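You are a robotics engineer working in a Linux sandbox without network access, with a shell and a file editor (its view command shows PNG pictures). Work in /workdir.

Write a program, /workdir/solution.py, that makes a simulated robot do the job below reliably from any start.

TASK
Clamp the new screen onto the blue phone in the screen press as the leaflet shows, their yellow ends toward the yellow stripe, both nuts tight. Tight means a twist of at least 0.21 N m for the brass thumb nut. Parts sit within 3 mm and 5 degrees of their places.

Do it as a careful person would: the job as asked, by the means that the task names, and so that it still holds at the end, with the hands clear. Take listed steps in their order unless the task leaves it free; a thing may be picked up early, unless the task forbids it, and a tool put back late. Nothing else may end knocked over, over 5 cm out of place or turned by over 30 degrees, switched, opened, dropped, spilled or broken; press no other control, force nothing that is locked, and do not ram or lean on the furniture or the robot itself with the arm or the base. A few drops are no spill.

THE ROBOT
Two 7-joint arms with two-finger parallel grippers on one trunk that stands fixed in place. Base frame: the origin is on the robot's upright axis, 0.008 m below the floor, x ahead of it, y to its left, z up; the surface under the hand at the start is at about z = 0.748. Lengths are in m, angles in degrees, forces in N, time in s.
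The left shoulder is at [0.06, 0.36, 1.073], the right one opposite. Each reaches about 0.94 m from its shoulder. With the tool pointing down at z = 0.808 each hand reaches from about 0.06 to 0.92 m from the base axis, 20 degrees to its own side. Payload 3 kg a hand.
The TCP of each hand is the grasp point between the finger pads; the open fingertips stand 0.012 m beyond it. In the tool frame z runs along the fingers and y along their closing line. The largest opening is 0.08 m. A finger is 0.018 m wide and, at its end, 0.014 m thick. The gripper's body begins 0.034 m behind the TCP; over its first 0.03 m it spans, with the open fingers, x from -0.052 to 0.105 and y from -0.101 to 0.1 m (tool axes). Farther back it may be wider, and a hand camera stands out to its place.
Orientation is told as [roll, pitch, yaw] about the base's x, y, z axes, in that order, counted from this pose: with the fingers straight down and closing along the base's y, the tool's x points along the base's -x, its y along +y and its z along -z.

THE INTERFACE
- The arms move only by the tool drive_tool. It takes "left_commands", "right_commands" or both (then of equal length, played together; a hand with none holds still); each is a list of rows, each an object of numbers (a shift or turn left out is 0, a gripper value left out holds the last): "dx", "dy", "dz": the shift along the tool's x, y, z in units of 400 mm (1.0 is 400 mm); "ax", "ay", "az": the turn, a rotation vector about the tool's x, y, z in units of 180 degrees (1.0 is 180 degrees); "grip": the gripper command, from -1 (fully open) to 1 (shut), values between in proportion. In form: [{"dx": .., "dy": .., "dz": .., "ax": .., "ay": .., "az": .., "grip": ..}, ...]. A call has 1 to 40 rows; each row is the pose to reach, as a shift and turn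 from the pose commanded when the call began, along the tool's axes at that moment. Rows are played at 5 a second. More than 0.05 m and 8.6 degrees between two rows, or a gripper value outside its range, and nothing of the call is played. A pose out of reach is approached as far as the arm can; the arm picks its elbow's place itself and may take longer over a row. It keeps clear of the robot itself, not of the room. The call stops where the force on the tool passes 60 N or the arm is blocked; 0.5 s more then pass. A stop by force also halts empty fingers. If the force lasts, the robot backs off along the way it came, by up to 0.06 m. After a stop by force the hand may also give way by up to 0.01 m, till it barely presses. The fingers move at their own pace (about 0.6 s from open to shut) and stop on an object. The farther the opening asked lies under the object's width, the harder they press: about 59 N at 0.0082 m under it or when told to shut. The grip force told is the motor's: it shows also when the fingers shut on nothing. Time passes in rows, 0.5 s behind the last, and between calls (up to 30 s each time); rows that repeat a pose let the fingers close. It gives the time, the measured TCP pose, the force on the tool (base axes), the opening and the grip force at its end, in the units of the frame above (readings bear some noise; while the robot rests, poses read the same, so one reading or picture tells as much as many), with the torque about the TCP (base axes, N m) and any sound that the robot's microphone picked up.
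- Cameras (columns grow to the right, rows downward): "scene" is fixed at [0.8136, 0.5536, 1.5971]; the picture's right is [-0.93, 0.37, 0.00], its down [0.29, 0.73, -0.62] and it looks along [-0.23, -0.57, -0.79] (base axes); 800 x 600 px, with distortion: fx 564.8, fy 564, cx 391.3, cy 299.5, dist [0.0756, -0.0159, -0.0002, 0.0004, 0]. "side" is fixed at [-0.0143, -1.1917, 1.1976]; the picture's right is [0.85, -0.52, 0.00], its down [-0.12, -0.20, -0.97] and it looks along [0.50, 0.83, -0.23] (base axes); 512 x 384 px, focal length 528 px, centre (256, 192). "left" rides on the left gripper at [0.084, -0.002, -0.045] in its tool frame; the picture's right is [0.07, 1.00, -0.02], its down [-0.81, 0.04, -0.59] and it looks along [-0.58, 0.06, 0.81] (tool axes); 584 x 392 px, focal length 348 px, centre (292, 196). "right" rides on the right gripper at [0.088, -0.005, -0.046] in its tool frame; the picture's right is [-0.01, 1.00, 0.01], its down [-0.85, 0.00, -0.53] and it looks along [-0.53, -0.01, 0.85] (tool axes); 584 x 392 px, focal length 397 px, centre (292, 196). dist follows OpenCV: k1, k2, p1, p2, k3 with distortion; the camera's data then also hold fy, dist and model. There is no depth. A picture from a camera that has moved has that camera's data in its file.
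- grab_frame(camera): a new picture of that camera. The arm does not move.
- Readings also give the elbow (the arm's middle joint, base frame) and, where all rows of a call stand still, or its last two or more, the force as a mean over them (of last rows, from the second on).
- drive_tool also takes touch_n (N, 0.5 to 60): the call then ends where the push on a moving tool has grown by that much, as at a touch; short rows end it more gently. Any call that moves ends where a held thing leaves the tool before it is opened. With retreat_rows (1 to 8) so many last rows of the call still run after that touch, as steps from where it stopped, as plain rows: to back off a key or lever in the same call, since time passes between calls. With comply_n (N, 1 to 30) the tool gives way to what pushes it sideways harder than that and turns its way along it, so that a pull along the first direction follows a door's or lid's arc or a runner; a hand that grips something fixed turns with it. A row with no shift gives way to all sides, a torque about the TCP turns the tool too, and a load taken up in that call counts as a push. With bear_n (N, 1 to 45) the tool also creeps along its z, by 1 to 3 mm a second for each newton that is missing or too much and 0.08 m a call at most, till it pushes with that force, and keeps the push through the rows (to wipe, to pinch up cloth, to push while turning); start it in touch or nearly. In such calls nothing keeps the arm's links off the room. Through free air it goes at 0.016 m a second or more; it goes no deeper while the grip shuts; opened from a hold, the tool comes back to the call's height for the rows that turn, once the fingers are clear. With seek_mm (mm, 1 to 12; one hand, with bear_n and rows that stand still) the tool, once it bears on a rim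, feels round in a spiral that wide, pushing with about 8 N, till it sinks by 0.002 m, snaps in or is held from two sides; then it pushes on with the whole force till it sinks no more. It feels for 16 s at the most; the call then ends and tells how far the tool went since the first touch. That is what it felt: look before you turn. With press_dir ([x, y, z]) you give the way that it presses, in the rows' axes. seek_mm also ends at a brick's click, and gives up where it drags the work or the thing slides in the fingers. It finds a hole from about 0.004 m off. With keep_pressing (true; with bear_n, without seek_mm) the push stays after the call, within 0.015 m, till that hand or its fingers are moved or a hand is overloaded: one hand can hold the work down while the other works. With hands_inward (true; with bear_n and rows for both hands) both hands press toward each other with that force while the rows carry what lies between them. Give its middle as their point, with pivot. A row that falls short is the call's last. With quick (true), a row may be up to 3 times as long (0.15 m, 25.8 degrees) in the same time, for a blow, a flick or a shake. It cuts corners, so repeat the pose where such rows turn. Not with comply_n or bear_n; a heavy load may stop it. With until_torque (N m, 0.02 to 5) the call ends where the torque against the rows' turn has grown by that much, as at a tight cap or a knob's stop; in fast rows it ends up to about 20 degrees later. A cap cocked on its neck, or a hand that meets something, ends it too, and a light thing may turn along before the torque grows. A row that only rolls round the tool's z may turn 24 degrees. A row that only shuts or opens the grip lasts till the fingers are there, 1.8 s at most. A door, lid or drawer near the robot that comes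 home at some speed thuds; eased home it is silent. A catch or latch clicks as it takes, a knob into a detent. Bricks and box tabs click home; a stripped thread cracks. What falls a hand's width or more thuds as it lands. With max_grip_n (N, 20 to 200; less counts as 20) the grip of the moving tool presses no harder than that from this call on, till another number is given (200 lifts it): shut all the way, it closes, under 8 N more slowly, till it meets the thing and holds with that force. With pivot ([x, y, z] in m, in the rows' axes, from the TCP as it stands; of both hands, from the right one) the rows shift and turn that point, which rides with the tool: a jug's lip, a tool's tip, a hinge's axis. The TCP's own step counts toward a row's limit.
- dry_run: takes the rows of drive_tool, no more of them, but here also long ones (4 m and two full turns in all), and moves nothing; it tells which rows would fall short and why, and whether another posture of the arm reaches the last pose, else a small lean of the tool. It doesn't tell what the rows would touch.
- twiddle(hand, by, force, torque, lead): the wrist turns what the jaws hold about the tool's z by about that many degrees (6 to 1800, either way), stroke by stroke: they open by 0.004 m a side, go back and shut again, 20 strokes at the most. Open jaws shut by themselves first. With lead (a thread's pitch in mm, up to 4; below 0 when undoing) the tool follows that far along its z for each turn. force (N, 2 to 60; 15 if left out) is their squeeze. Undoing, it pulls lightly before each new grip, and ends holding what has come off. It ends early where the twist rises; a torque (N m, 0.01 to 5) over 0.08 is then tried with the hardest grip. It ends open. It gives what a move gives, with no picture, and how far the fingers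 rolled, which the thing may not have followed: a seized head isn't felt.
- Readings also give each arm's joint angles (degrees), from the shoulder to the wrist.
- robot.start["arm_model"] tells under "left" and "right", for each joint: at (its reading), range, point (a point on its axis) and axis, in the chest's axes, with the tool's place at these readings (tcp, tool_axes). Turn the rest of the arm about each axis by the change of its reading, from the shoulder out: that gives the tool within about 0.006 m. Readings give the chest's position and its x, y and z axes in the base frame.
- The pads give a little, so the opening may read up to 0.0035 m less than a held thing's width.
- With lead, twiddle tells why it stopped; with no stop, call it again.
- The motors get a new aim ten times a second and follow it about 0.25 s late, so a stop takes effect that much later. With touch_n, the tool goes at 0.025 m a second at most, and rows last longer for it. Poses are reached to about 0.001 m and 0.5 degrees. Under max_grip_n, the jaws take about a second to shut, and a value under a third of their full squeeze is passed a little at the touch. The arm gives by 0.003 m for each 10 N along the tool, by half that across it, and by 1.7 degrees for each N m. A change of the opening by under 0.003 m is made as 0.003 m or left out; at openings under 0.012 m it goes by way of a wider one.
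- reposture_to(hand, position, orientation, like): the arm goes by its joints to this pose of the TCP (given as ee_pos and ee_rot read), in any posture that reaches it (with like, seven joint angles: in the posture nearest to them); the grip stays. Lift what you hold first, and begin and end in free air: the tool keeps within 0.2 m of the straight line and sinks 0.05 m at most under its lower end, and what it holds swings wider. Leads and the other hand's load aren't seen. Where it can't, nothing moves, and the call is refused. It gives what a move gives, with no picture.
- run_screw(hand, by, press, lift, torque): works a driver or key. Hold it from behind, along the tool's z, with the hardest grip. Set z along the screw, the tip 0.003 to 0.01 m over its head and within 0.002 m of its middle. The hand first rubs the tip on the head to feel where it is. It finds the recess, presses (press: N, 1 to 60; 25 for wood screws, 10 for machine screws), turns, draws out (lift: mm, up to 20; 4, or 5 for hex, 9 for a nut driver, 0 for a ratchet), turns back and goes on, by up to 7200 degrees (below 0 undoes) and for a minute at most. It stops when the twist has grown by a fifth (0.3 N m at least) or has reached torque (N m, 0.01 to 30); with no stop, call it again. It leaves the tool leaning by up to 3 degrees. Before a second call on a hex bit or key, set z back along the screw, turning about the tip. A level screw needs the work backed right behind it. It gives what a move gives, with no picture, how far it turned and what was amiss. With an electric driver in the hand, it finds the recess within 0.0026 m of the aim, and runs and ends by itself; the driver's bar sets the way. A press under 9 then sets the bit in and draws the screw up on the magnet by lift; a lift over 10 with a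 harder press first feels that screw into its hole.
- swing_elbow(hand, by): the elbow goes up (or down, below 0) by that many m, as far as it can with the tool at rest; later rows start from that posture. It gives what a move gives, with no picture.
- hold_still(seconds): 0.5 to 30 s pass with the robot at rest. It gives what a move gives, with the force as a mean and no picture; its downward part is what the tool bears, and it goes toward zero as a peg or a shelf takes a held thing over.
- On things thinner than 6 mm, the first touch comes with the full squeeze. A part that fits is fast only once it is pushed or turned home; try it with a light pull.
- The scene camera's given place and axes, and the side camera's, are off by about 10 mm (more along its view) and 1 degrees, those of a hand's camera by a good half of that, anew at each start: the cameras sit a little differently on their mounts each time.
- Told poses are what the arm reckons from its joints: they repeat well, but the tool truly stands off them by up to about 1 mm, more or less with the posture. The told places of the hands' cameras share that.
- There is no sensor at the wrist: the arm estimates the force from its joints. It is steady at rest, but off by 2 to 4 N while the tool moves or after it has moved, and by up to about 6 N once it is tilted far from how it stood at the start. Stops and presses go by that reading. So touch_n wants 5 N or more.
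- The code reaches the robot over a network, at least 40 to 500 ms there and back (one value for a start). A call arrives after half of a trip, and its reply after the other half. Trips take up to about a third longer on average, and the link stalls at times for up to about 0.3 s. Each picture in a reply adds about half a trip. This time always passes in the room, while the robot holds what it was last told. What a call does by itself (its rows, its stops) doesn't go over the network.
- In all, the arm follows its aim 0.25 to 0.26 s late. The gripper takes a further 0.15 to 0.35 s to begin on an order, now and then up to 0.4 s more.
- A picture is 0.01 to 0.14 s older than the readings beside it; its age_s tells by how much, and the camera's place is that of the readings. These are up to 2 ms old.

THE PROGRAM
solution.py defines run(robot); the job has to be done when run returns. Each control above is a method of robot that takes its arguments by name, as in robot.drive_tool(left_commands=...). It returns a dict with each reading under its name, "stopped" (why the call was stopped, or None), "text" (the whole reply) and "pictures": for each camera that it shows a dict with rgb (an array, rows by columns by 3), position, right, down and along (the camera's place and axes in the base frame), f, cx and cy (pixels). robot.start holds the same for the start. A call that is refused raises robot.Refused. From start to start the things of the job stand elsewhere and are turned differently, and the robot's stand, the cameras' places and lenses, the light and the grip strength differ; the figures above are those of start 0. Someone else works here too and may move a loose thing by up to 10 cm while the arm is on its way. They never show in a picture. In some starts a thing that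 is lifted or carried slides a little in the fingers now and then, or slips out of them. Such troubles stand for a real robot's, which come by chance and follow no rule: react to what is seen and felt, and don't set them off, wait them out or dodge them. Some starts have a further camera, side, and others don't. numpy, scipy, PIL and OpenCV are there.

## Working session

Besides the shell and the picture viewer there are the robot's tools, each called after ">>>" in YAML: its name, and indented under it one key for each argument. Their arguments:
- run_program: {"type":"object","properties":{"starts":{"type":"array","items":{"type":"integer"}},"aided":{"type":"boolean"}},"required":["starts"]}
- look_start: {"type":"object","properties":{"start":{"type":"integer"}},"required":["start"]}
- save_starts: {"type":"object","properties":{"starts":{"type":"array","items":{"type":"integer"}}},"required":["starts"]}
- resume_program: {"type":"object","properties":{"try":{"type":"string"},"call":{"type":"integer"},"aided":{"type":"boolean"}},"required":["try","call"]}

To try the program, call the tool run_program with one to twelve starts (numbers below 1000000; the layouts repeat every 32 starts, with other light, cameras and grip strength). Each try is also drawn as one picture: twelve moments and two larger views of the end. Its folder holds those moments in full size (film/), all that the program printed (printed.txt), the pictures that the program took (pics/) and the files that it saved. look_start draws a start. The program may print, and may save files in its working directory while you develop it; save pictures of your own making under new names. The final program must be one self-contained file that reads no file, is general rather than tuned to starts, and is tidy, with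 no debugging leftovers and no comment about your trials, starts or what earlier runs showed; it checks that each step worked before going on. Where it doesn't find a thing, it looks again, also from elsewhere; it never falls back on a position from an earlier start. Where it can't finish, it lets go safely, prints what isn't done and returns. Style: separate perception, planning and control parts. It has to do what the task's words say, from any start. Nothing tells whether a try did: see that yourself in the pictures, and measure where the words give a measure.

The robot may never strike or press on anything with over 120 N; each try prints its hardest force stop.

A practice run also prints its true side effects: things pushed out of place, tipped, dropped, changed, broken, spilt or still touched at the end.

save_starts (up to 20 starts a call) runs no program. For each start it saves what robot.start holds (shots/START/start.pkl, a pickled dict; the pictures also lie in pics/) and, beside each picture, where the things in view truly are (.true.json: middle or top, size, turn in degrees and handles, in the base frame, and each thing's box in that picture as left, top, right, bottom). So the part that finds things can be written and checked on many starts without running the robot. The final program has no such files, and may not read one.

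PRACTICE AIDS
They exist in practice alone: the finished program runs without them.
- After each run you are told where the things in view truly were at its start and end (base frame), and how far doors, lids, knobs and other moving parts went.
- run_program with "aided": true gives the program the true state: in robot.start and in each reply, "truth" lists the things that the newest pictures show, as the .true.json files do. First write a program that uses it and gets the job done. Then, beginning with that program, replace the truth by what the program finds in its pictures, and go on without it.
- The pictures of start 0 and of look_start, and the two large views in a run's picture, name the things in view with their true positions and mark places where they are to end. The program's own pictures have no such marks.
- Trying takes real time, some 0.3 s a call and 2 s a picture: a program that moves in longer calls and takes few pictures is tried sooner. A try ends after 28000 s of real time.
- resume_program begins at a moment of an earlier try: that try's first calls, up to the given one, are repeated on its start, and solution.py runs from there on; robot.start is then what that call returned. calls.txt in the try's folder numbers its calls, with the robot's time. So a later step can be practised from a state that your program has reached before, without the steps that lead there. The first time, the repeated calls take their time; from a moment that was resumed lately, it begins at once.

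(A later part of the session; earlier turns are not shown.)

>>> resume_program:
  try: "011_start21"
  call: 383
  aided: true

```text
start 21: the program ran to its end; ended at 1099 s after 143 calls; force stops 0; side effects: the hand isn't clear of press nut; picture: runs/013_start21/film.png
truly, at the start (base frame, m): corner stop middle [0.81, 0.228, 0.741], turned -120.0 degrees; corner stop middle [0.714, 0.076, 0.741], turned -59.0 degrees; corner stop middle [0.717, 0.178, 0.741], turned -79.0 degrees; corner stop middle [0.737, 0.26, 0.741], turned -79.0 degrees; screenless blue phone middle [0.563, -0.381, 0.755], turned -63.0 degrees; new white screen middle [0.654, -0.352, 0.753], turned -70.0 degrees; red press pad middle [0.286, -0.179, 0.737], turned 103.0 degrees; black pressure bar middle [0.493, 0.148, 0.737], turned -62.0 degrees; brass thumb nut middle [0.528, -0.095, 0.74], turned 172.0 degrees; brass thumb nut middle [0.63, 0.06, 0.74], turned -169.0 degrees; ribbed parts rest middle [0.609, -0.368, 0.742], turned -75.0 degrees; cleaning alcohol bottle middle [0.708, -0.627, 0.803], turned 40.0 degrees
truly, at the end (base frame, m): corner stop middle [0.679, -0.047, 0.758], turned 86.0 degrees; corner stop middle [0.73, -0.183, 0.758], turned -94.0 degrees; corner stop middle [0.67, -0.18, 0.758], turned 176.0 degrees; corner stop middle [0.739, -0.052, 0.758], turned -4.0 degrees; screenless blue phone middle [0.705, -0.115, 0.754], turned -94.0 degrees; new white screen middle [0.704, -0.115, 0.76], turned -94.0 degrees; red press pad middle [0.705, -0.115, 0.767], turned 86.0 degrees; black pressure bar middle [0.705, -0.116, 0.778], turned 86.0 degrees; brass thumb nut middle [0.698, -0.222, 0.793], turned 172.0 degrees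; brass thumb nut middle [0.712, -0.009, 0.791], turned 59.0 degrees; leaflet middle [0.89, -0.052, 0.857], turned -93.0 degrees; ribbed parts rest middle [0.609, -0.368, 0.742], turned -75.0 degrees
Traceback (most recent call last):
  File "solution.py", line 1790, in _run
    arm.go([home]); arm.shut(200); arm.follow([arm.aim @ turn(z=-50)], in_contact=True); arm.open(.038); arm.go([home])
    ~~~~~~^^^^^^^^
  File "solution.py", line 1515, in go
    raise Setback(f"the {self.side} arm stopped: {stopped}")
<run_path>.Setback: the left arm stopped: the arm fell short
```

```bash
cd /workdir && grep -v "torque grew" runs/013_start21/log.txt
```

```text
R 0.2 True past 0.0 slip 0.8 -0.07 0.0292
R 0.25 True past 4.0 slip -0.3 -0.11 0.0284
R 0.3 True past 5.0 slip 1.2 -0.34 0.0284
R 0.35 True past 4.0 slip 1.9 -0.1 0.0288
R 0.4 True past 9.0 slip 2.3 0.09 0.0284
R 0.5 True past 3.0 slip 6.7 -0.15 0.0284
R 0.6 True past 13.0 slip 3.3 -0.01 0.0288
R 0.2 True past -1.0 slip 0.2 -0.08 0.0292
R 0.3 True past 6.0 slip -0.7 0.08 0.0288
R 0.4 True past 8.0 slip 6.0 -0.48 0.0284
R 0.5 True past 7.0 slip 7.8 0.07 0.0284
R 0.6 True past 12.0 slip 7.9 0.33 0.0288
R twiddle 0.25 past 6.0 t: 1039.8
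R twiddle 0.3 past 5.0 t: 1067.6
R twiddle 0.4 past 8.0 t: 1094.4
Traceback (most recent call last):
  File "solution.py", line 1762, in run
    try: _run(SPY)
         ~~~~^^^^^
  File "solution.py", line 1790, in _run
    arm.go([home]); arm.shut(200); arm.follow([arm.aim @ turn(z=-50)], in_contact=True); arm.open(.038); arm.go([home])
    ~~~~~~^^^^^^^^
  File "solution.py", line 1515, in go
    raise Setback(f"the {self.side} arm stopped: {stopped}")
<run_path>.Setback: the left arm stopped: the arm fell short
```

```bash
cd /workdir && ls && ls src tmp runs && wc -l src/*.py && cat mk.sh && cat src/00_head.py src/10_shapes.py
```

```text
__pycache__
data
mk.sh
pics
runs
shots
solution.py
src
start0
tmp
runs:
003_start0
004_start21
005_start21
006_start21
007_start21
008_start0
008_start22
010_start21
011_start21
012_start21
013_start21

src:
00_head.py
10_shapes.py
20_vision.py
25_find.py
27_parts.py
28_bench.py
30_space.py
35_grasp.py
40_control.py
50_job.py

tmp:
a.txt
b.txt
base.py
dev.py
elbow.py
g1.py
g2.py
g3.py
g4.py
g5.py
geo.py
lib.py
m.py
mont.py
mont0.png
mont1.png
mont2.png
ortho.py
p1.py
resume.py
survey.py
t.py
u.py
world.py
x.py
  123 src/00_head.py
  153 src/10_shapes.py
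  250 src/20_vision.py
  113 src/25_find.py
  108 src/27_parts.py
  109 src/28_bench.py
  221 src/30_space.py
  346 src/35_grasp.py
  114 src/40_control.py
  169 src/50_job.py
 1706 total
cd /workdir; cat src/[0-8]*.py "$@" > solution.py; python3 -m py_compile solution.py
"""Clamp the new screen onto the phone in the screen press.

The leaflet's order: four corner stops onto their pins, then phone, screen and
pad between the stops, the bar over the studs, and two thumb nuts, done up.

The file has six parts: geometry, the shapes of the things, perception,
planning, control, and the job itself. A pose is a 4 x 4 matrix in the base
frame; lengths are in metres and angles in degrees unless marked otherwise.
"""
import copy
import itertools
from contextlib import suppress
from dataclasses import dataclass, field, replace

import cv2
import numpy as np
from numpy.lib.stride_tricks import sliding_window_view
from numpy.linalg import inv, norm
from scipy.ndimage import gaussian_filter1d
from scipy.optimize import least_squares, linear_sum_assignment
from scipy.spatial.transform import Rotation

MM = 0.001
SIDES = ("left", "right")


class Setback(Exception):
    """A step did not work; it may be tried again after a new look."""


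class Unfinished(Exception):
    """The job can't be taken any further."""


# =============================================================================
# Geometry
# =============================================================================

UP = np.array([0.0, 0.0, 1.0])
FINGERS_DOWN = np.diag([-1.0, 1.0, -1.0, 1.0])


def shift(x=0.0, y=0.0, z=0.0):
    pose = np.eye(4)
    pose[:3, 3] = x, y, z
    return pose


def turn(x=0.0, y=0.0, z=0.0):
    """The turn with this rotation vector."""
    pose = np.eye(4)
    pose[:3, :3] = cv2.Rodrigues(np.radians([float(x), float(y), float(z)]))[0]
    return pose


def scaling(factor):
    return np.diag([factor, factor, factor, 1.0])


def motion(six):
    """A shift in millimetres and a turn in degrees, as one pose."""
    pose = turn(*six[3:6])
    pose[:3, 3] = np.multiply(six[:3], MM)
    return pose


def carry(pose, points):
    """Points carried by one pose, or by each pose of a stack."""
    return points @ np.swapaxes(pose[..., :3, :3], -1, -2) + pose[..., None, :3, 3]


def place_of(pose):
    return pose[..., :3, 3]


def yaw_of(pose):
    return np.degrees(np.arctan2(pose[1, 0], pose[0, 0]))


def tilt_of(pose):
    return np.degrees(np.arccos(np.clip(pose[..., 2, 2], -1, 1)))


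def distance(one, other):
    return norm(place_of(one) - place_of(other), axis=-1)


def angle_between(one, other):
    trace = (one[..., :3, :3] * other[..., :3, :3]).sum(axis=(-1, -2))
    return np.degrees(np.arccos(np.clip((trace - 1) / 2, -1, 1)))


def wrap(angle, middle=0.0):
    return middle + (angle - middle + 180) % 360 - 180


def unit(vectors):
    return vectors / np.maximum(norm(vectors, axis=-1, keepdims=True), 1e-12)


def dot(one, other):
    return (one * other).sum(axis=-1)


def blend(one, other, share):
    """The pose that lies this share of the shortest way from one to the other."""
    step = Rotation.from_matrix(one[:3, :3].T @ other[:3, :3]).as_rotvec(degrees=True)
    pose = one @ turn(*(step * share))
    pose[:3, 3] = place_of(one) + share * (place_of(other) - place_of(one))
    return pose


def lean_and_yaw(tool):
    """Split a tool's orientation into a lean from upright (about x, y) and a yaw."""
    axis = np.cross(UP, -tool[:3, 2])
    lean = unit(axis)[:2] * np.degrees(np.arctan2(norm(axis), -tool[2, 2]))
    return lean, yaw_of(turn(*-lean) @ tool @ FINGERS_DOWN)


def tool_pose(place, lean=(0.0, 0.0), yaw=0.0):
    return shift(*place) @ turn(*lean) @ turn(z=yaw) @ FINGERS_DOWN


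# =============================================================================
# Shapes of the things, in millimetres at nominal size
#
# The kit's true size is measured on the press. A part's frame lies in the
# middle of its underside; yellow ends point along +x.
# =============================================================================

def rectangle(x0, x1, y0, y1):
    return np.array([(x0, y0), (x1, y0), (x1, y1), (x0, y1)], float)


def circle(radius, x=0.0, y=0.0, corners=20):
    angles = np.linspace(0, 2 * np.pi, corners, endpoint=False)
    return np.c_[x + radius * np.cos(angles), y + radius * np.sin(angles)]


def rounded(half_length, half_width, radius):
    return np.vstack([circle(radius, i * (half_length - radius), j * (half_width - radius), 12)
                      for i in (-1, 1) for j in (-1, 1)])


def at_height(outline, z):
    return np.c_[outline, np.full(len(outline), float(z))] * MM


def prism(outline, bottom, top):
    return np.vstack([at_height(outline, bottom), at_height(outline, top)])


class Mark:
    """A figure on a top face, as points along its anticlockwise outline.

    The figure stands out from its ground in the named colour channel.
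    """

    def __init__(self, outline, z, channel, spacing=3.0, corner_gap=0.0):
        corners = at_height(outline, z)
        points, tangents = [], []
        for start, end in zip(corners, np.roll(corners, -1, axis=0)):
            tangent = unit(end - start)
            length = norm(end - start) / MM - 2 * corner_gap
            count = max(1, round(length / spacing))
            steps = corner_gap + (np.arange(count) + 0.5) * length / count
            points += [start + tangent * step * MM for step in steps]
            tangents += [tangent] * count
        self.points, self.tangents, self.channel = np.array(points), np.array(tangents), channel


@dataclass(eq=False)
class Shape:
    name: str
    solids: list                                # convex pieces, as their corners
    channel: str = None                         # the one that shows the silhouette
    marks: list = field(default_factory=list)
    twins: tuple = (0,)                         # turns about z that change nothing

    def __post_init__(self):
        self.corners = np.vstack(self.solids)
        self.size = np.ptp(self.corners, axis=0)
        self.middle = (self.corners.min(axis=0) + self.corners.max(axis=0)) / 2


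PLATE_HEIGHT, PIN_TOP, BOSS_TOP, STUD_TOP, STUD_X = 16.0, 9.5, 21.2, 43.3, 99.5
REST_HEIGHT, RIB_WIDTH = 18.3, 10.0
STOP_SEAT_X, STOP_SEAT_Y = 61.46, 28.3
PIN_PLACES = [(i * x, j * y) for x, y in ((70.96, 19.68), (52.85, 37.8))
              for i in (-1, 1) for j in (-1, 1)]
ARROW_X, STRIPE_X = 47.6, 115.5

PRESS = Shape(
    "screen press",
    [prism(rectangle(-124.5, 124.5, -64, 64), -PLATE_HEIGHT, 0),
     prism(rectangle(-143, 143, -12, 12), -PLATE_HEIGHT, -8)]
    + [prism(circle(2.5, x, y), 0, PIN_TOP) for x, y in PIN_PLACES]
    + [prism(circle(radius, x), 0, top) for x in (-STUD_X, STUD_X)
       for radius, top in ((11, BOSS_TOP), (4, STUD_TOP))],
    marks=[Mark(rectangle(110.55, 120.5, -57.5, 57.5), 0, "yellow", corner_gap=1),
           Mark([(42.65, -10.3), (57.55, 0), (42.65, 10.3)], 0, "yellow", 1.5, 2),
           Mark(rectangle(-62.1, 62.1, -28.9, 28.9), 0, "line", corner_gap=9)])

STOP_ARM = np.array([(x, y, z) for x in (-15.7, 15.7) for y, z in
                     ((15.7, 0), (15.7, 16), (3.7, 16), (1.3, 12), (1.3, 0))]) * MM
STOP = Shape(
    "corner stop", [STOP_ARM, STOP_ARM[:, [1, 0, 2]]], "red",
    [Mark(circle(3, -8.6, 9.5, 10), 16, "hole"), Mark(circle(3, 9.5, -8.6, 10), 16, "hole")])

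PHONE = Shape(
    "phone", [prism(rounded(62, 29, 8), 0, 8)], None,
    [Mark(rectangle(47.1, 56.4, -21.8, 21.8), 8.2, "yellow", corner_gap=1),
     Mark(rectangle(-56.9, 56.9, -23.55, 23.55), 8.2, "light", 4, 6),
     Mark(rectangle(-38.5, 24.1, -20.5, 6.6), 8.2, "dark", 4, 2)])

SCREEN = Shape(
    "screen", [prism(rounded(62, 29, 8), 0, 3)], "white",
    [Mark(rectangle(54.5, 60.3, -16.2, 16.2), 3.2, "yellow", 2, 1),
     Mark(rectangle(-44.6, 44.6, -24.2, 24.2), 3.2, "dark", 3, 2)])

PAD = Shape("press pad", [prism(rounded(61, 28, 8), 0, 10)], "red", twins=(0, 180))

BAR = Shape(
    "pressure bar", [prism(rectangle(-116.3, 116.3, -24, 24), 0, 10)], "dark",
    [Mark(circle(5, x, 0, 10), 10, "hole") for x in (-STUD_X, STUD_X)], twins=(0, 180))

NUT = Shape(
    "thumb nut", [prism(circle(13.8, corners=24), 5, 15), prism(circle(8), 0, 5)], "brass",
    [Mark(circle(4.2, corners=16), 15, "hole")], twins=tuple(range(0, 360, 15)))

BOTTLE_CAP = Shape("bottle", [prism(circle(23.5, corners=28), 118, 142)], "blue")
POT_LID = Shape("cotton bud pot", [prism(circle(36.7, corners=28), 84, 95)], "brass")
TALL_RADIUS = 37 * MM

WALL = Shape("wall", [prism(rectangle(-900, 900, -400, -200), 0, 600)])

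LEAFLET = Shape(
    "leaflet",
    [np.array([(x, y, z) for x in (-210, 210) for y, z in ((0, 1), (-188, 265))]) * MM], "paper")

TALL_THINGS = (BOTTLE_CAP, POT_LID)
KIT = {STOP: 4, PHONE: 1, SCREEN: 1, PAD: 1, BAR: 1, NUT: 2}


def rest_shape(width, length, height):
    """The ribbed rest of phone and screen, whose measures vary on their own."""
    ribs = [prism(rectangle(x - RIB_WIDTH / 2, x + RIB_WIDTH / 2, -length / 2, length / 2), 0, height)
            for x in (-0.38 * width, 0.38 * width)]
    board = prism(rectangle(-width / 2, width / 2, -length / 2, length / 2), 0, 4)
    return Shape("parts rest", [board, *ribs], "red")


@dataclass(eq=False)
class Thing:
    shape: Shape
    pose: np.ndarray
    scale: float = 1.0
    support: float = 1.0        # the share of its edges that the pictures confirm

    @property
    def model(self):
        """The map from the shape's coordinates to the base frame."""
        return self.pose @ scaling(self.scale)

    @property
    def middle(self):
        return carry(self.model, self.shape.middle)[0]

    @property
    def size(self):
        return self.shape.size * self.scale

    def at(self, pose):
        return Thing(self.shape, pose, self.scale)
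```

```bash
cd /workdir && cat src/20_vision.py src/25_find.py
```

```text
# =============================================================================
# Perception: cameras and the fitting of shapes to pictures
# =============================================================================

def finger_solids(opening):
    """Tips and shanks of both fingers, as convex pieces in the tool frame."""
    tip = [(x, y, z) for x in (-9, 9) for y in (0, 14) for z in (-7, 12)]
    shank = [(x, y, z) for x in (-10.5, 10.5)
             for y, z in ((5, -7), (14, 5), (26, -18), (26, -34), (12, -34))]
    return [(np.array(piece) * MM + (0, opening / 2, 0)) * (1, side, 1)
            for piece in (tip, shank) for side in (-1, 1)]


def told_camera_pose(picture):
    axes = np.column_stack([picture["right"], picture["down"], picture["along"]])
    pose = shift(*picture["position"])
    pose[:3, :3] = Rotation.from_matrix(axes).as_matrix()
    return pose


class HandCamera:
    """A camera's told mount, and how far the camera and its arm truly stand off."""

    def __init__(self, picture, tool):
        self.told_mount = inv(tool) @ told_camera_pose(picture)
        self.mount_error = np.eye(4)
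        self.arm_error = np.eye(4)

    @property
    def mount(self):
        return self.told_mount @ self.mount_error


def ridges(grey):
    return cv2.morphologyEx(grey, cv2.MORPH_BLACKHAT, np.ones((5, 5), np.uint8))


def without_print(grey):
    return cv2.morphologyEx(cv2.blur(grey, (3, 3)), cv2.MORPH_CLOSE, np.ones((7, 7), np.uint8))


CHANNELS = {
    "red": lambda r, g, b: 150 * (r - g) / (r + g + 30),
    "brass": lambda r, g, b: 120 * (r - b) / (r + b + 30),
    "blue": lambda r, g, b: 150 * (b - g) / (b + g + 30),
    "yellow": lambda r, g, b: 0.25 * (r + g) - 0.5 * b,
    "white": lambda r, g, b: 0.5 * (r + b),
    "light": lambda r, g, b: 0.5 * (r + g),
    "dark": lambda r, g, b: -g,
    "hole": lambda r, g, b: -r,
    "line": lambda r, g, b: ridges((r + g + b) / 3),
    "paper": lambda r, g, b: without_print(2 * r - g),
}


class View:
    """One picture of a hand camera."""

    def __init__(self, picture, camera, opening):
        self.rgb = np.asarray(picture["rgb"], np.uint8)
        self.camera, self.opening = camera, opening
        self.told = told_camera_pose(picture)
        self.focal = np.array([picture["f"], picture.get("fy", picture["f"])])
        self.centre = np.array([picture["cx"], picture["cy"]]) - 0.5
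        self.channels = {}

    @property
    def pose(self):
        return self.camera.arm_error @ self.told @ self.camera.mount_error

    def channel(self, name):
        if name not in self.channels:
            self.channels[name] = CHANNELS[name](*cv2.split(self.rgb.astype(np.float32)))
        return self.channels[name]

    def pixels(self, points):
        """Where points in the camera's own frame show."""
        return points[..., :2] / np.maximum(points[..., 2:], 0.005) * self.focal + self.centre

    def project(self, points):
        return self.pixels(carry(inv(self.pose), points))

    def cast(self, pixels, z):
        """Where the rays through these pixels meet the level z."""
        pose = self.pose
        rays = np.c_[(pixels - self.centre) / self.focal, np.ones(len(pixels))] @ pose[:3, :3].T
        return place_of(pose) + rays * (z - pose[2, 3]) / np.minimum(rays[:, 2:], -0.01)

    def shows(self, pixels):
        """Which pixels lie in the picture and beside the hand's own fingers."""
        height, width = self.rgb.shape[:2]
        shown = ((pixels > 3) & (pixels < (width - 4, height - 4))).all(axis=1)
        to_camera = inv(self.camera.mount)
        for solid in finger_solids(self.opening):
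            shown &= ~covered(pixels, self.pixels(carry(to_camera, solid)), 6)
        return shown

    def shows_point(self, point):
        return self.shows(self.project(point[None]))[0]


def hull_of(pixels):
    """Indices of the convex hull's corners, and the outward normal of each side."""
    order = cv2.convexHull(pixels.astype(np.float32), returnPoints=False)[:, 0]
    sides = unit(pixels[np.roll(order, -1)] - pixels[order])
    return order, np.c_[sides[:, 1], -sides[:, 0]]


def covered(pixels, corners, margin=0.0):
    """Which pixels lie within a margin of the convex hull of these corners."""
    order, normals = hull_of(corners)
    return (pixels @ normals.T - dot(corners[order], normals) <= margin).all(axis=1)


def silhouette(view, shape, to_camera, spacing=4.0):
    """Model points along the shape's outline in a view, with outward pixel normals."""
    images = [view.pixels(carry(to_camera, solid)) for solid in shape.solids]
    all_points, all_normals = [], []
    for solid, image in zip(shape.solids, images):
        order, normals = hull_of(image)
        following = np.roll(order, -1)
        lengths = norm(image[following] - image[order], axis=1)
        ends = np.cumsum(lengths)
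        count = int(np.clip(ends[-1] / spacing, 36, 120))
        steps = (np.arange(count) + 0.5) * ends[-1] / count
        side = np.searchsorted(ends, steps)
        share = ((ends[side] - steps) / np.maximum(lengths[side], 1e-9))[:, None]
        points = solid[order[side]] * share + solid[following[side]] * (1 - share)
        outside = view.pixels(carry(to_camera, points)) + 2 * normals[side]
        free = np.ones(count, bool)
        for other in images:
            if other is not image:
                free &= ~covered(outside, other)
        all_points.append(points[free])
        all_normals.append(normals[side][free])
    return np.vstack(all_points), np.vstack(all_normals)


def expected_edges(view, shape, to_camera):
    """Yield (channel, model points, outward pixel normals) for the edges in view."""
    if shape.channel:
        yield (shape.channel, *silhouette(view, shape, to_camera))
    for mark in shape.marks:
        points = carry(to_camera, mark.points)
        if dot(unit(points.mean(axis=0)), unit(to_camera[:3, 2])) < -0.25:
            ahead = carry(to_camera, mark.points + 0.1 * MM * mark.tangents)
            along = unit(view.pixels(ahead) - view.pixels(points))
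            yield mark.channel, mark.points, np.c_[-along[:, 1], along[:, 0]]


def search_edges(view, channel, pixels, normals, reach):
    """How far along each normal the best edge lies, and whether there is one."""
    steps = np.arange(-reach - 2.5, reach + 2.6, 0.5)
    lines = (pixels[:, None] + normals[:, None] * steps[:, None]).astype(np.float32)
    profiles = cv2.remap(view.channel(channel), lines[..., 0], lines[..., 1],
                         cv2.INTER_LINEAR, borderMode=cv2.BORDER_REPLICATE)
    if channel == "line":
        strength = -8 * gaussian_filter1d(profiles, 1.7, axis=1, order=2)
    else:
        strength = -2 * gaussian_filter1d(profiles, 1.5, axis=1, order=1)
    before, here, after = strength[:, 3:-5], strength[:, 4:-4], strength[:, 5:-3]
    steps = steps[4:-4]
    peaks = (here > before) & (here >= after) & (here > 2.5)
    best = (peaks * here / (1 + (steps / reach) ** 2)).argmax(axis=1)
    chosen = np.arange(len(best)), best
    bend = np.minimum(before[chosen] - 2 * here[chosen] + after[chosen], -1e-6)
    fraction = np.clip(0.25 * (before[chosen] - after[chosen]) / bend, -0.5, 0.5)
    return steps[best] + fraction, peaks[chosen]


class EdgeMatch:
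    """The edges that a picture has near those expected of a shape."""

    def __init__(self, view, shape, to_camera, reach):
        self.view = view
        self.expected = self.shown = 0
        rows = [np.zeros((0, 7))]
        for channel, points, normals in expected_edges(view, shape, to_camera):
            pixels = view.pixels(carry(to_camera, points))
            shown = view.shows(pixels)
            self.expected += len(shown)
            self.shown += shown.sum()
            if shown.any():
                points, pixels, normals = points[shown], pixels[shown], normals[shown]
                offsets, found = search_edges(view, channel, pixels, normals, reach)
                rows.append(np.c_[points, pixels + normals * offsets[:, None], normals][found])
        self.points, self.edges, self.normals = np.split(np.vstack(rows), [3, 5], axis=1)

    def misses(self, to_camera):
        return dot(self.view.pixels(carry(to_camera, self.points)) - self.edges, self.normals)

    def hits(self, to_camera, tolerance=1.2):
        return (abs(self.misses(to_camera)) < tolerance).sum()


def fit_edges(shape, views, placements, spread, reaches, start=None):
    """Find the parameters at which a shape's edges lie on those of the pictures.

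    placements(parameters) gives the map from the shape to each view's camera.
    The parameters are expected within their spread of zero. Each reach (in
    pixels) is one round of edge search and robust Gauss-Newton steps. Returns
    the parameters and, per view, the counts of edge points hit, shown and in all.
    """
    spread = np.asarray(spread, float)
    values = np.zeros(len(spread)) if start is None else np.array(start, float)

    def misses(matches, values):
        return np.concatenate([m.misses(p) for m, p in zip(matches, placements(values))])

    for reach in reaches:
        matches = [EdgeMatch(v, shape, p, reach) for v, p in zip(views, placements(values))]
        miss = misses(matches, values)
        slopes = np.column_stack([(misses(matches, values + 1e-3 * nudge) - miss) / 1e-3
                                  for nudge in np.diag(spread)])
        step = np.zeros(len(spread))
        for width in np.array([1, 0.5, 0.25, 0.25]) * reach:
            weighted = slopes.T / (1 + ((miss + slopes @ step) / width) ** 2)
            step = -np.linalg.solve(weighted @ slopes + np.eye(len(spread)),
                                    weighted @ miss + values / spread)
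        values = values + step * spread
    counts = [(m.hits(p), m.shown, m.expected) for m, p in zip(matches, placements(values))]
    return values, np.array(counts, float)


# How far a fit may move a thing: x, y, z (mm), turns about x, y, z, and relative size.
LYING_FLAT = (15, 15, 0.5, 0, 0, 20, 0)
AT_ANY_HEIGHT = (15, 15, 10, 0.4, 0.4, 20, 0)
ANY_WAY = (15, 15, 15, 20, 20, 20, 0)
OF_ANY_SIZE = (60, 60, 0, 0, 0, 6, 0.05)


def fit_thing(thing, views, spread=LYING_FLAT, reaches=(7, 4, 2, 2), least_shown=0.4, frame=None):
    """The thing, moved in the given frame to where the pictures show it best."""
    to_cameras = np.array([inv(view.pose) for view in views])
    frame = shift(*place_of(thing.pose)) if frame is None else frame
    free = [i for i in np.flatnonzero(spread) if i != 5 or thing.shape is not NUT]

    def moved(values):
        change = np.bincount(free, values, 7)
        return Thing(thing.shape, frame @ motion(change) @ inv(frame) @ thing.pose,
                     thing.scale * (1 + change[6]))

    values, counts = fit_edges(thing.shape, views, lambda values: to_cameras @ moved(values).model,
                               np.take(spread, free), reaches)
    hits, shown, expected = counts.T
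    fit = moved(values)
    fit.support = hits.sum() / max(shown.sum(), least_shown * expected.max(), 1)
    return fit


# =============================================================================
# Perception: finding the things
# =============================================================================

def colour_masks(view, colour):
    """A strict and a lenient mask, or more, of the pixels of one colour."""
    r, g, b = cv2.split(cv2.GaussianBlur(view.rgb.astype(np.float32), (0, 0), 0.8))
    if colour == "red":
        return [(r - g > share * r + 4) & (r > b) for share in (0.4, 0.22)]
    if colour == "yellow":
        return [(g - b > share * g + 4) & (g > 0.62 * r) & (r > 0.95 * g) for share in (0.5, 0.27)]
    if colour == "wood":
        return [(r - b > share * r + 4) & (g > 0.55 * r) & (r > g) for share in (0.4, 0.25)]
    if colour == "blue":
        return [(b - g > share * b + 3) & (b > r) for share in (0.25, 0.12)]
    return [g < share * np.median(g) for share in (0.35, 0.5, 0.65, 0.8)]


def blobs(view, colour, least_area=25):
    """The pixel outlines of the patches of one colour."""
    for mask in colour_masks(view, colour):
        mask = cv2.morphologyEx(mask.astype(np.uint8), cv2.MORPH_OPEN, np.ones((3, 3), np.uint8))
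        for outline in cv2.findContours(mask, cv2.RETR_LIST, cv2.CHAIN_APPROX_NONE)[0]:
            if -cv2.contourArea(outline, oriented=True) >= least_area:
                yield outline[:, 0].astype(float)


@dataclass
class Patch:
    """The tightest rectangle round a blob that is cast onto a level."""
    middle: np.ndarray
    length: float
    width: float
    yaw: float
    area: float

    @classmethod
    def of(cls, points):
        flat = (points[:, :2] / MM).astype(np.float32)
        middle, (one, other), yaw = cv2.minAreaRect(flat)
        return cls(np.array(middle) * MM, max(one, other) * MM, min(one, other) * MM,
                   yaw + 90 * (other > one), cv2.contourArea(flat) * MM * MM)

    def pose(self, z, yaw=0.0):
        return shift(*self.middle, z) @ turn(z=self.yaw + yaw)


def press_guesses(view, z):
    """Presses suggested by a small yellow arrow that lies before a yellow stripe."""
    outlines = [view.cast(blob, z) for blob in blobs(view, "yellow")]
    patches = [Patch.of(outline) for outline in outlines]
    stripes = [p for p in patches if 30 * MM < p.length < 150 * MM and p.width < 17 * MM]
    for outline, patch in zip(outlines, patches):
        if 50 * MM * MM < patch.area < 260 * MM * MM and patch.length < 30 * MM:
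            arrow = outline[:, :2].mean(axis=0)
            for stripe in stripes:
                across = turn(z=stripe.yaw)[:2, 1]
                gap = dot(stripe.middle - arrow, across)
                scale = abs(gap) / ((STRIPE_X - ARROW_X) * MM)
                if 0.75 < scale < 1.3 and norm(stripe.middle - arrow) < 1.3 * abs(gap):
                    pose = shift(*arrow, z) @ turn(z=stripe.yaw + 90 * np.sign(gap))
                    yield Thing(PRESS, pose @ shift(x=-ARROW_X * MM * scale), scale)


def find_press(view, z):
    """The press as one view shows it if its plate lies at z, or None."""
    fits = [fit_thing(guess, [view], AT_ANY_HEIGHT, least_shown=0.6)
            for guess in press_guesses(view, z)]
    return max((fit for fit in fits if fit.support > 0.5),
               key=lambda fit: fit.support, default=None)


def calibrate_on_press(views, z):
    """Find the press, and with it how the cameras truly sit; z is its rough height.

    Landmarks from single views give a first solution, which the edges of all
    views then refine. The cameras are corrected in place.
    """
    sightings = [(view, find_press(view, z)) for view in views]
    sightings = [(view, press) for view, press in sightings if press]
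    if not sightings:
        return None
    typical = np.median([press.middle for _, press in sightings], axis=0)
    first = min((press for _, press in sightings), key=lambda p: norm(p.middle - typical))
    sightings = [(v, p) for v, p in sightings if distance(p.pose, first.pose) < 0.08]
    views = [view for view, _ in sightings]
    cameras = list(dict.fromkeys(view.camera for view in views))
    level = shift(*place_of(first.pose)) @ turn(z=yaw_of(first.pose))
    spread = np.array([30, 30, 20, 10, 0.1] + [5, 5, 5, 0.6, 0.6, 0.6, 0.1, 0.1, 0.1] * len(cameras))

    def adopt(values):
        for camera, own in zip(cameras, values[5:].reshape(-1, 9)):
            camera.mount_error, camera.arm_error = motion(own[:6]), shift(*own[6:] * MM)
        return Thing(PRESS, level @ motion([*values[:3], 0, 0, values[3]]), 1 + values[4])

    def placements(values):
        model = adopt(values).model
        return [inv(view.pose) @ model for view in views]

    landmarks = np.array([(0, 0, 0), (ARROW_X, 0, 0), (STRIPE_X, 55, 0), (STRIPE_X, -55, 0)]) * MM
    seen = np.array([view.project(carry(press.model, landmarks)) for view, press in sightings])

    def landmark_misses(values):
        shown = [v.pixels(carry(p, landmarks)) for v, p in zip(views, placements(values))]
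        return np.r_[(shown - seen).ravel(), values / spread]

    rough = least_squares(landmark_misses, np.zeros(len(spread)), x_scale=spread, loss="soft_l1")
    values, counts = fit_edges(PRESS, views, placements, spread, (4, 2, 2), rough.x)
    press = adopt(values)
    press.support = counts[:, 0].sum() / counts[:, 1].sum()
    return press
```

```bash
cd /workdir && cat src/27_parts.py src/28_bench.py
```

```text
def find_leaflet(views, press, bench_z):
    """The leaflet that leans back behind the press; a cautious stand-in if it isn't made out."""
    def behind_press(x, y, scale):
        foot = press.pose @ shift(x, y, bench_z - press.pose[2, 3])
        return Thing(LEAFLET, foot, scale)

    views = [view for view in views if view.shows_point(press.middle)]
    fits = [fit_thing(behind_press(x, y, 1), views, OF_ANY_SIZE, (30, 20, 10, 5, 3))
            for x in (-0.05, 0, 0.05) for y in (-0.065, -0.105)]
    return max((fit for fit in fits if fit.support > 0.45), key=lambda fit: fit.support,
               default=behind_press(0, -0.07, 1.35))


def find_rest(views, riders, bench_z):
    """The rest, sought round the parts that lie on it."""
    x, y, top = np.mean([place_of(rider.pose) for rider in riders], axis=0)
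    height = (top - bench_z) / MM
    views = [view for view in views if view.shows_point(np.array([x, y, top]))]
    shifts = (0,) if len(riders) > 1 else (-0.045, 0.045)

    def best_fit(shapes, poses, reaches):
        fits = [fit_thing(Thing(shape, pose), views, reaches=reaches)
                for shape in shapes for pose in poses]
        return max(fits, key=lambda fit: fit.support)

    poses = [shift(x, y, bench_z) @ turn(z=yaw_of(riders[0].pose) + yaw) @ shift(y=aside)
             for yaw in range(-45, 46, 15) for aside in shifts]
    rough = best_fit([rest_shape(111, 188, height)], poses, (20, 14, 8, 4, 3))
    shapes = [rest_shape(width, length, height)
              for width in (104, 108, 112, 116) for length in range(176, 205, 7)]
    return best_fit(shapes, [rough.pose], (8, 4, 2))


def outline_guesses(view, blob, sample):
    """Poses, at the sample's height, whose silhouettes cover the blob best."""
    moments = cv2.moments(blob.astype(np.float32))
    centre = np.array([moments["m10"], moments["m01"]]) / moments["m00"]
    spot = view.cast(centre[None], sample.middle[2])[0]
    zoom = 40 / np.ptp(blob, axis=0).max()

    def painted(outlines):
        canvas = np.zeros((80, 80), np.uint8)
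        for outline in outlines:
            cv2.fillPoly(canvas, [np.round((outline - centre) * zoom + 40).astype(np.int32)], 1)
        return canvas

    def painted_at(pose):
        images = [view.project(carry(sample.at(pose).model, s)) for s in sample.shape.solids]
        return painted([image[hull_of(image)[0]] for image in images])

    wanted, ranked = painted([blob]), []
    for yaw in range(0, 360, 15) if sample.shape is STOP else (0,):
        pose = shift(*spot) @ turn(z=yaw) @ shift(*-sample.middle) @ sample.pose
        rows, columns = np.nonzero(painted_at(pose))
        if not 0.5 < len(rows) / wanted.sum() < 2.4:
            break
        drift = (np.array([columns.mean(), rows.mean()]) - 40) / zoom
        pose = shift(*view.cast((centre - drift)[None], spot[2])[0] - spot) @ pose
        drawn = painted_at(pose)
        ranked.append(((drawn & wanted).sum() / (drawn | wanted).sum(), pose))
    return [pose for overlap, pose in sorted(ranked, key=lambda r: -r[0])[:3] if overlap > 0.45]


def slab_guesses(view, blob, sample):
    """Poses of a long slab that has the blob in its middle or at one of its ends."""
    length, width, height = sample.shape.size * sample.scale
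    z = sample.pose[2, 3]
    patch = Patch.of(view.cast(blob, z + height / 2))
    if not (0.8 < patch.width / width < 1.5 and 0.5 < patch.length / length < 1.25):
        return []
    lacking = (length - patch.length) / 2
    ends = (-lacking, lacking) if lacking > 4 * MM else (0,)
    return [patch.pose(z) @ shift(x=end) for end in ends]


def yellow_end_guesses(view, blob, sample):
    """Poses of a phone or screen that has the blob as its yellow end."""
    mark = sample.shape.marks[0].points * sample.scale
    z = sample.pose[2, 3]
    patch = Patch.of(view.cast(blob, z + mark[0, 2]))
    if not (0.72 < patch.length / np.ptp(mark[:, 1]) < 1.25 and patch.width < 0.4 * patch.length):
        return []
    return [patch.pose(z, yaw) @ shift(x=-mark[:, 0].mean()) for yaw in (-90, 90)]


CLUES = {STOP: ("red", outline_guesses), NUT: ("yellow", outline_guesses),
         BOTTLE_CAP: ("blue", outline_guesses), POT_LID: ("wood", outline_guesses),
         PAD: ("red", slab_guesses), BAR: ("black", slab_guesses),
         PHONE: ("yellow", yellow_end_guesses), SCREEN: ("yellow", yellow_end_guesses)}


def distinct(things):
    """The best-confirmed of each group of things that lie in one place."""
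    kept = []
    for thing in sorted(things, key=lambda thing: -thing.support):
        if all(distance(thing.pose, other.pose) > 0.65 * thing.shape.size[1] for other in kept):
            kept.append(thing)
    return kept


def find_like(view, sample, spread=LYING_FLAT, least_support=0.72):
    """All things in a view that have the sample's shape, size and height."""
    colour, guesses = CLUES[sample.shape]
    fits = [fit_thing(sample.at(pose), [view], spread, least_shown=0.75)
            for blob in blobs(view, colour) for pose in guesses(view, blob, sample)]
    return distinct(fit for fit in fits if fit.support > least_support)


def offset_from(thing, seat):
    """How far a thing lies from a seat, and by what angle."""
    angles = [angle_between(thing.pose, seat @ turn(z=twin)) for twin in thing.shape.twins]
    return distance(thing.pose, seat), tilt_of(thing.pose) if thing.shape is NUT else min(angles)


class Bench:
    """What is known of the workplace."""

    def __init__(self, press, views):
        self.press = press
        self.leaflet = find_leaflet(views, press, self.z)
        self.rest = None
        self.loose = []     # parts that lie about, and tall things
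        self.fitted = []    # parts that have been seen in their seats
        for shape in (*TALL_THINGS, *KIT):
            self.note(views, shape)
        self.note_rest(views)

    @property
    def z(self):
        return self.level(-PLATE_HEIGHT)

    def level(self, height):
        """The z of a nominal height above the press plate."""
        return self.press.pose[2, 3] + height * MM * self.press.scale

    def seats(self, shape):
        """Where parts of this shape go; for a nut, where it rests on top of its thread."""
        places = {
            STOP: [(i * STOP_SEAT_X, j * STOP_SEAT_Y, 0, yaw)
                   for i, j, yaw in ((1, 1, 0), (-1, 1, 90), (-1, -1, 180), (1, -1, -90))],
            PHONE: [(0, 0, 0, 0)], SCREEN: [(0, 0, 8, 0)], PAD: [(0, 0, 11, 0)],
            BAR: [(0, 0, BOSS_TOP, 0)],
            NUT: [(x, 0, STUD_TOP - 4.7, 0) for x in (STUD_X, -STUD_X)]}[shape]
        return [self.press.pose @ shift(*np.multiply(place, MM * self.press.scale)) @ turn(z=yaw)
                for *place, yaw in places]

    def free_seats(self, shape):
        taken = [thing.pose for thing in self.fitted if thing.shape is shape]
        return [seat for seat in self.seats(shape) if all(distance(seat, t) > 0.02 for t in taken)]

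    def lying(self, shape):
        return [thing for thing in self.loose if thing.shape is shape]

    def lacking(self, shape):
        return len(self.free_seats(shape)) - len(self.lying(shape))

    @property
    def riders(self):
        """The parts that lie on the rest."""
        return [part for part in self.lying(SCREEN) + self.lying(PHONE)
                if part.pose[2, 3] > self.z + 0.01 and not self.is_over_press(part.middle)]

    def room(self, *without):
        things = [self.press, self.leaflet, Thing(WALL, self.leaflet.pose), self.rest,
                  *self.loose, *self.fitted]
        return Room([thing for thing in things if thing and thing not in without], self.z)

    def bears(self, pose):
        """Whether a part at this pose lies on the bench or squarely on the rest."""
        if pose[2, 3] < self.z + 4 * MM:
            return True
        return bool(self.rest) and all(abs(place_of(inv(self.rest.pose) @ pose)[:2]) < (0.02, 0.05))

    def is_over_press(self, point):
        x, y, _ = carry(inv(self.press.model), point)[0] / MM
        return abs(x) < 124.5 and abs(y) < 64

    def is_in_sight(self, view, thing):
        """Whether neither the leaflet nor the press stands between the camera and a thing."""
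        ray = np.linspace(thing.middle, place_of(view.pose), 60)
        x, y, z = carry(inv(self.leaflet.model), ray).T
        _, depth, height = LEAFLET.size
        if ((abs(x) < LEAFLET.size[0] / 2) & (z < -y * height / depth)).any():
            return False
        below_plate = ray[ray[:, 2] < self.level(8)]
        return thing.pose[2, 3] > self.level(-4) or not self.is_over_press(below_plate[-1])

    def sightings(self, view, shape):
        """The things of one shape that a view shows lying flat on the bench or the rest."""
        scale = 1 if shape in TALL_THINGS else self.press.scale
        heights = (REST_HEIGHT, 0) if shape in (PHONE, SCREEN) else (0,)
        spread = AT_ANY_HEIGHT if len(heights) > 1 else LYING_FLAT
        found = [thing for height in heights for thing in
                 find_like(view, Thing(shape, shift(z=self.z + height * MM * scale), scale), spread)]
        return [thing for thing in found if self.is_in_sight(view, thing)
                and all(distance(thing.pose, other.pose) > 0.03 for other in self.fitted)]

    def note(self, views, shape):
        """Take in what new views show of one shape; things that they don't show stay known."""
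        wanted = len(self.free_seats(shape)) if shape in KIT else 1
        found = distinct(thing for view in views for thing in self.sightings(view, shape))
        unseen = [old for old in self.lying(shape) if len(distinct(found + [old])) > len(found)]
        unseen.sort(key=lambda old: sum(view.shows_point(old.middle) for view in views))
        self.loose = [t for t in self.loose if t.shape is not shape] + (found + unseen)[:wanted]

    def note_rest(self, views):
        if self.riders:
            self.rest = find_rest(views, self.riders, self.z)

    def with_rest_at(self, pose):
        """The bench as it will be once the rest has been slid to this pose."""
        bench, slide = copy.copy(self), pose @ inv(self.rest.pose)
        bench.rest = self.rest.at(pose)
        bench.loose = [t.at(slide @ t.pose) if t in self.riders else t for t in self.loose]
        return bench
```

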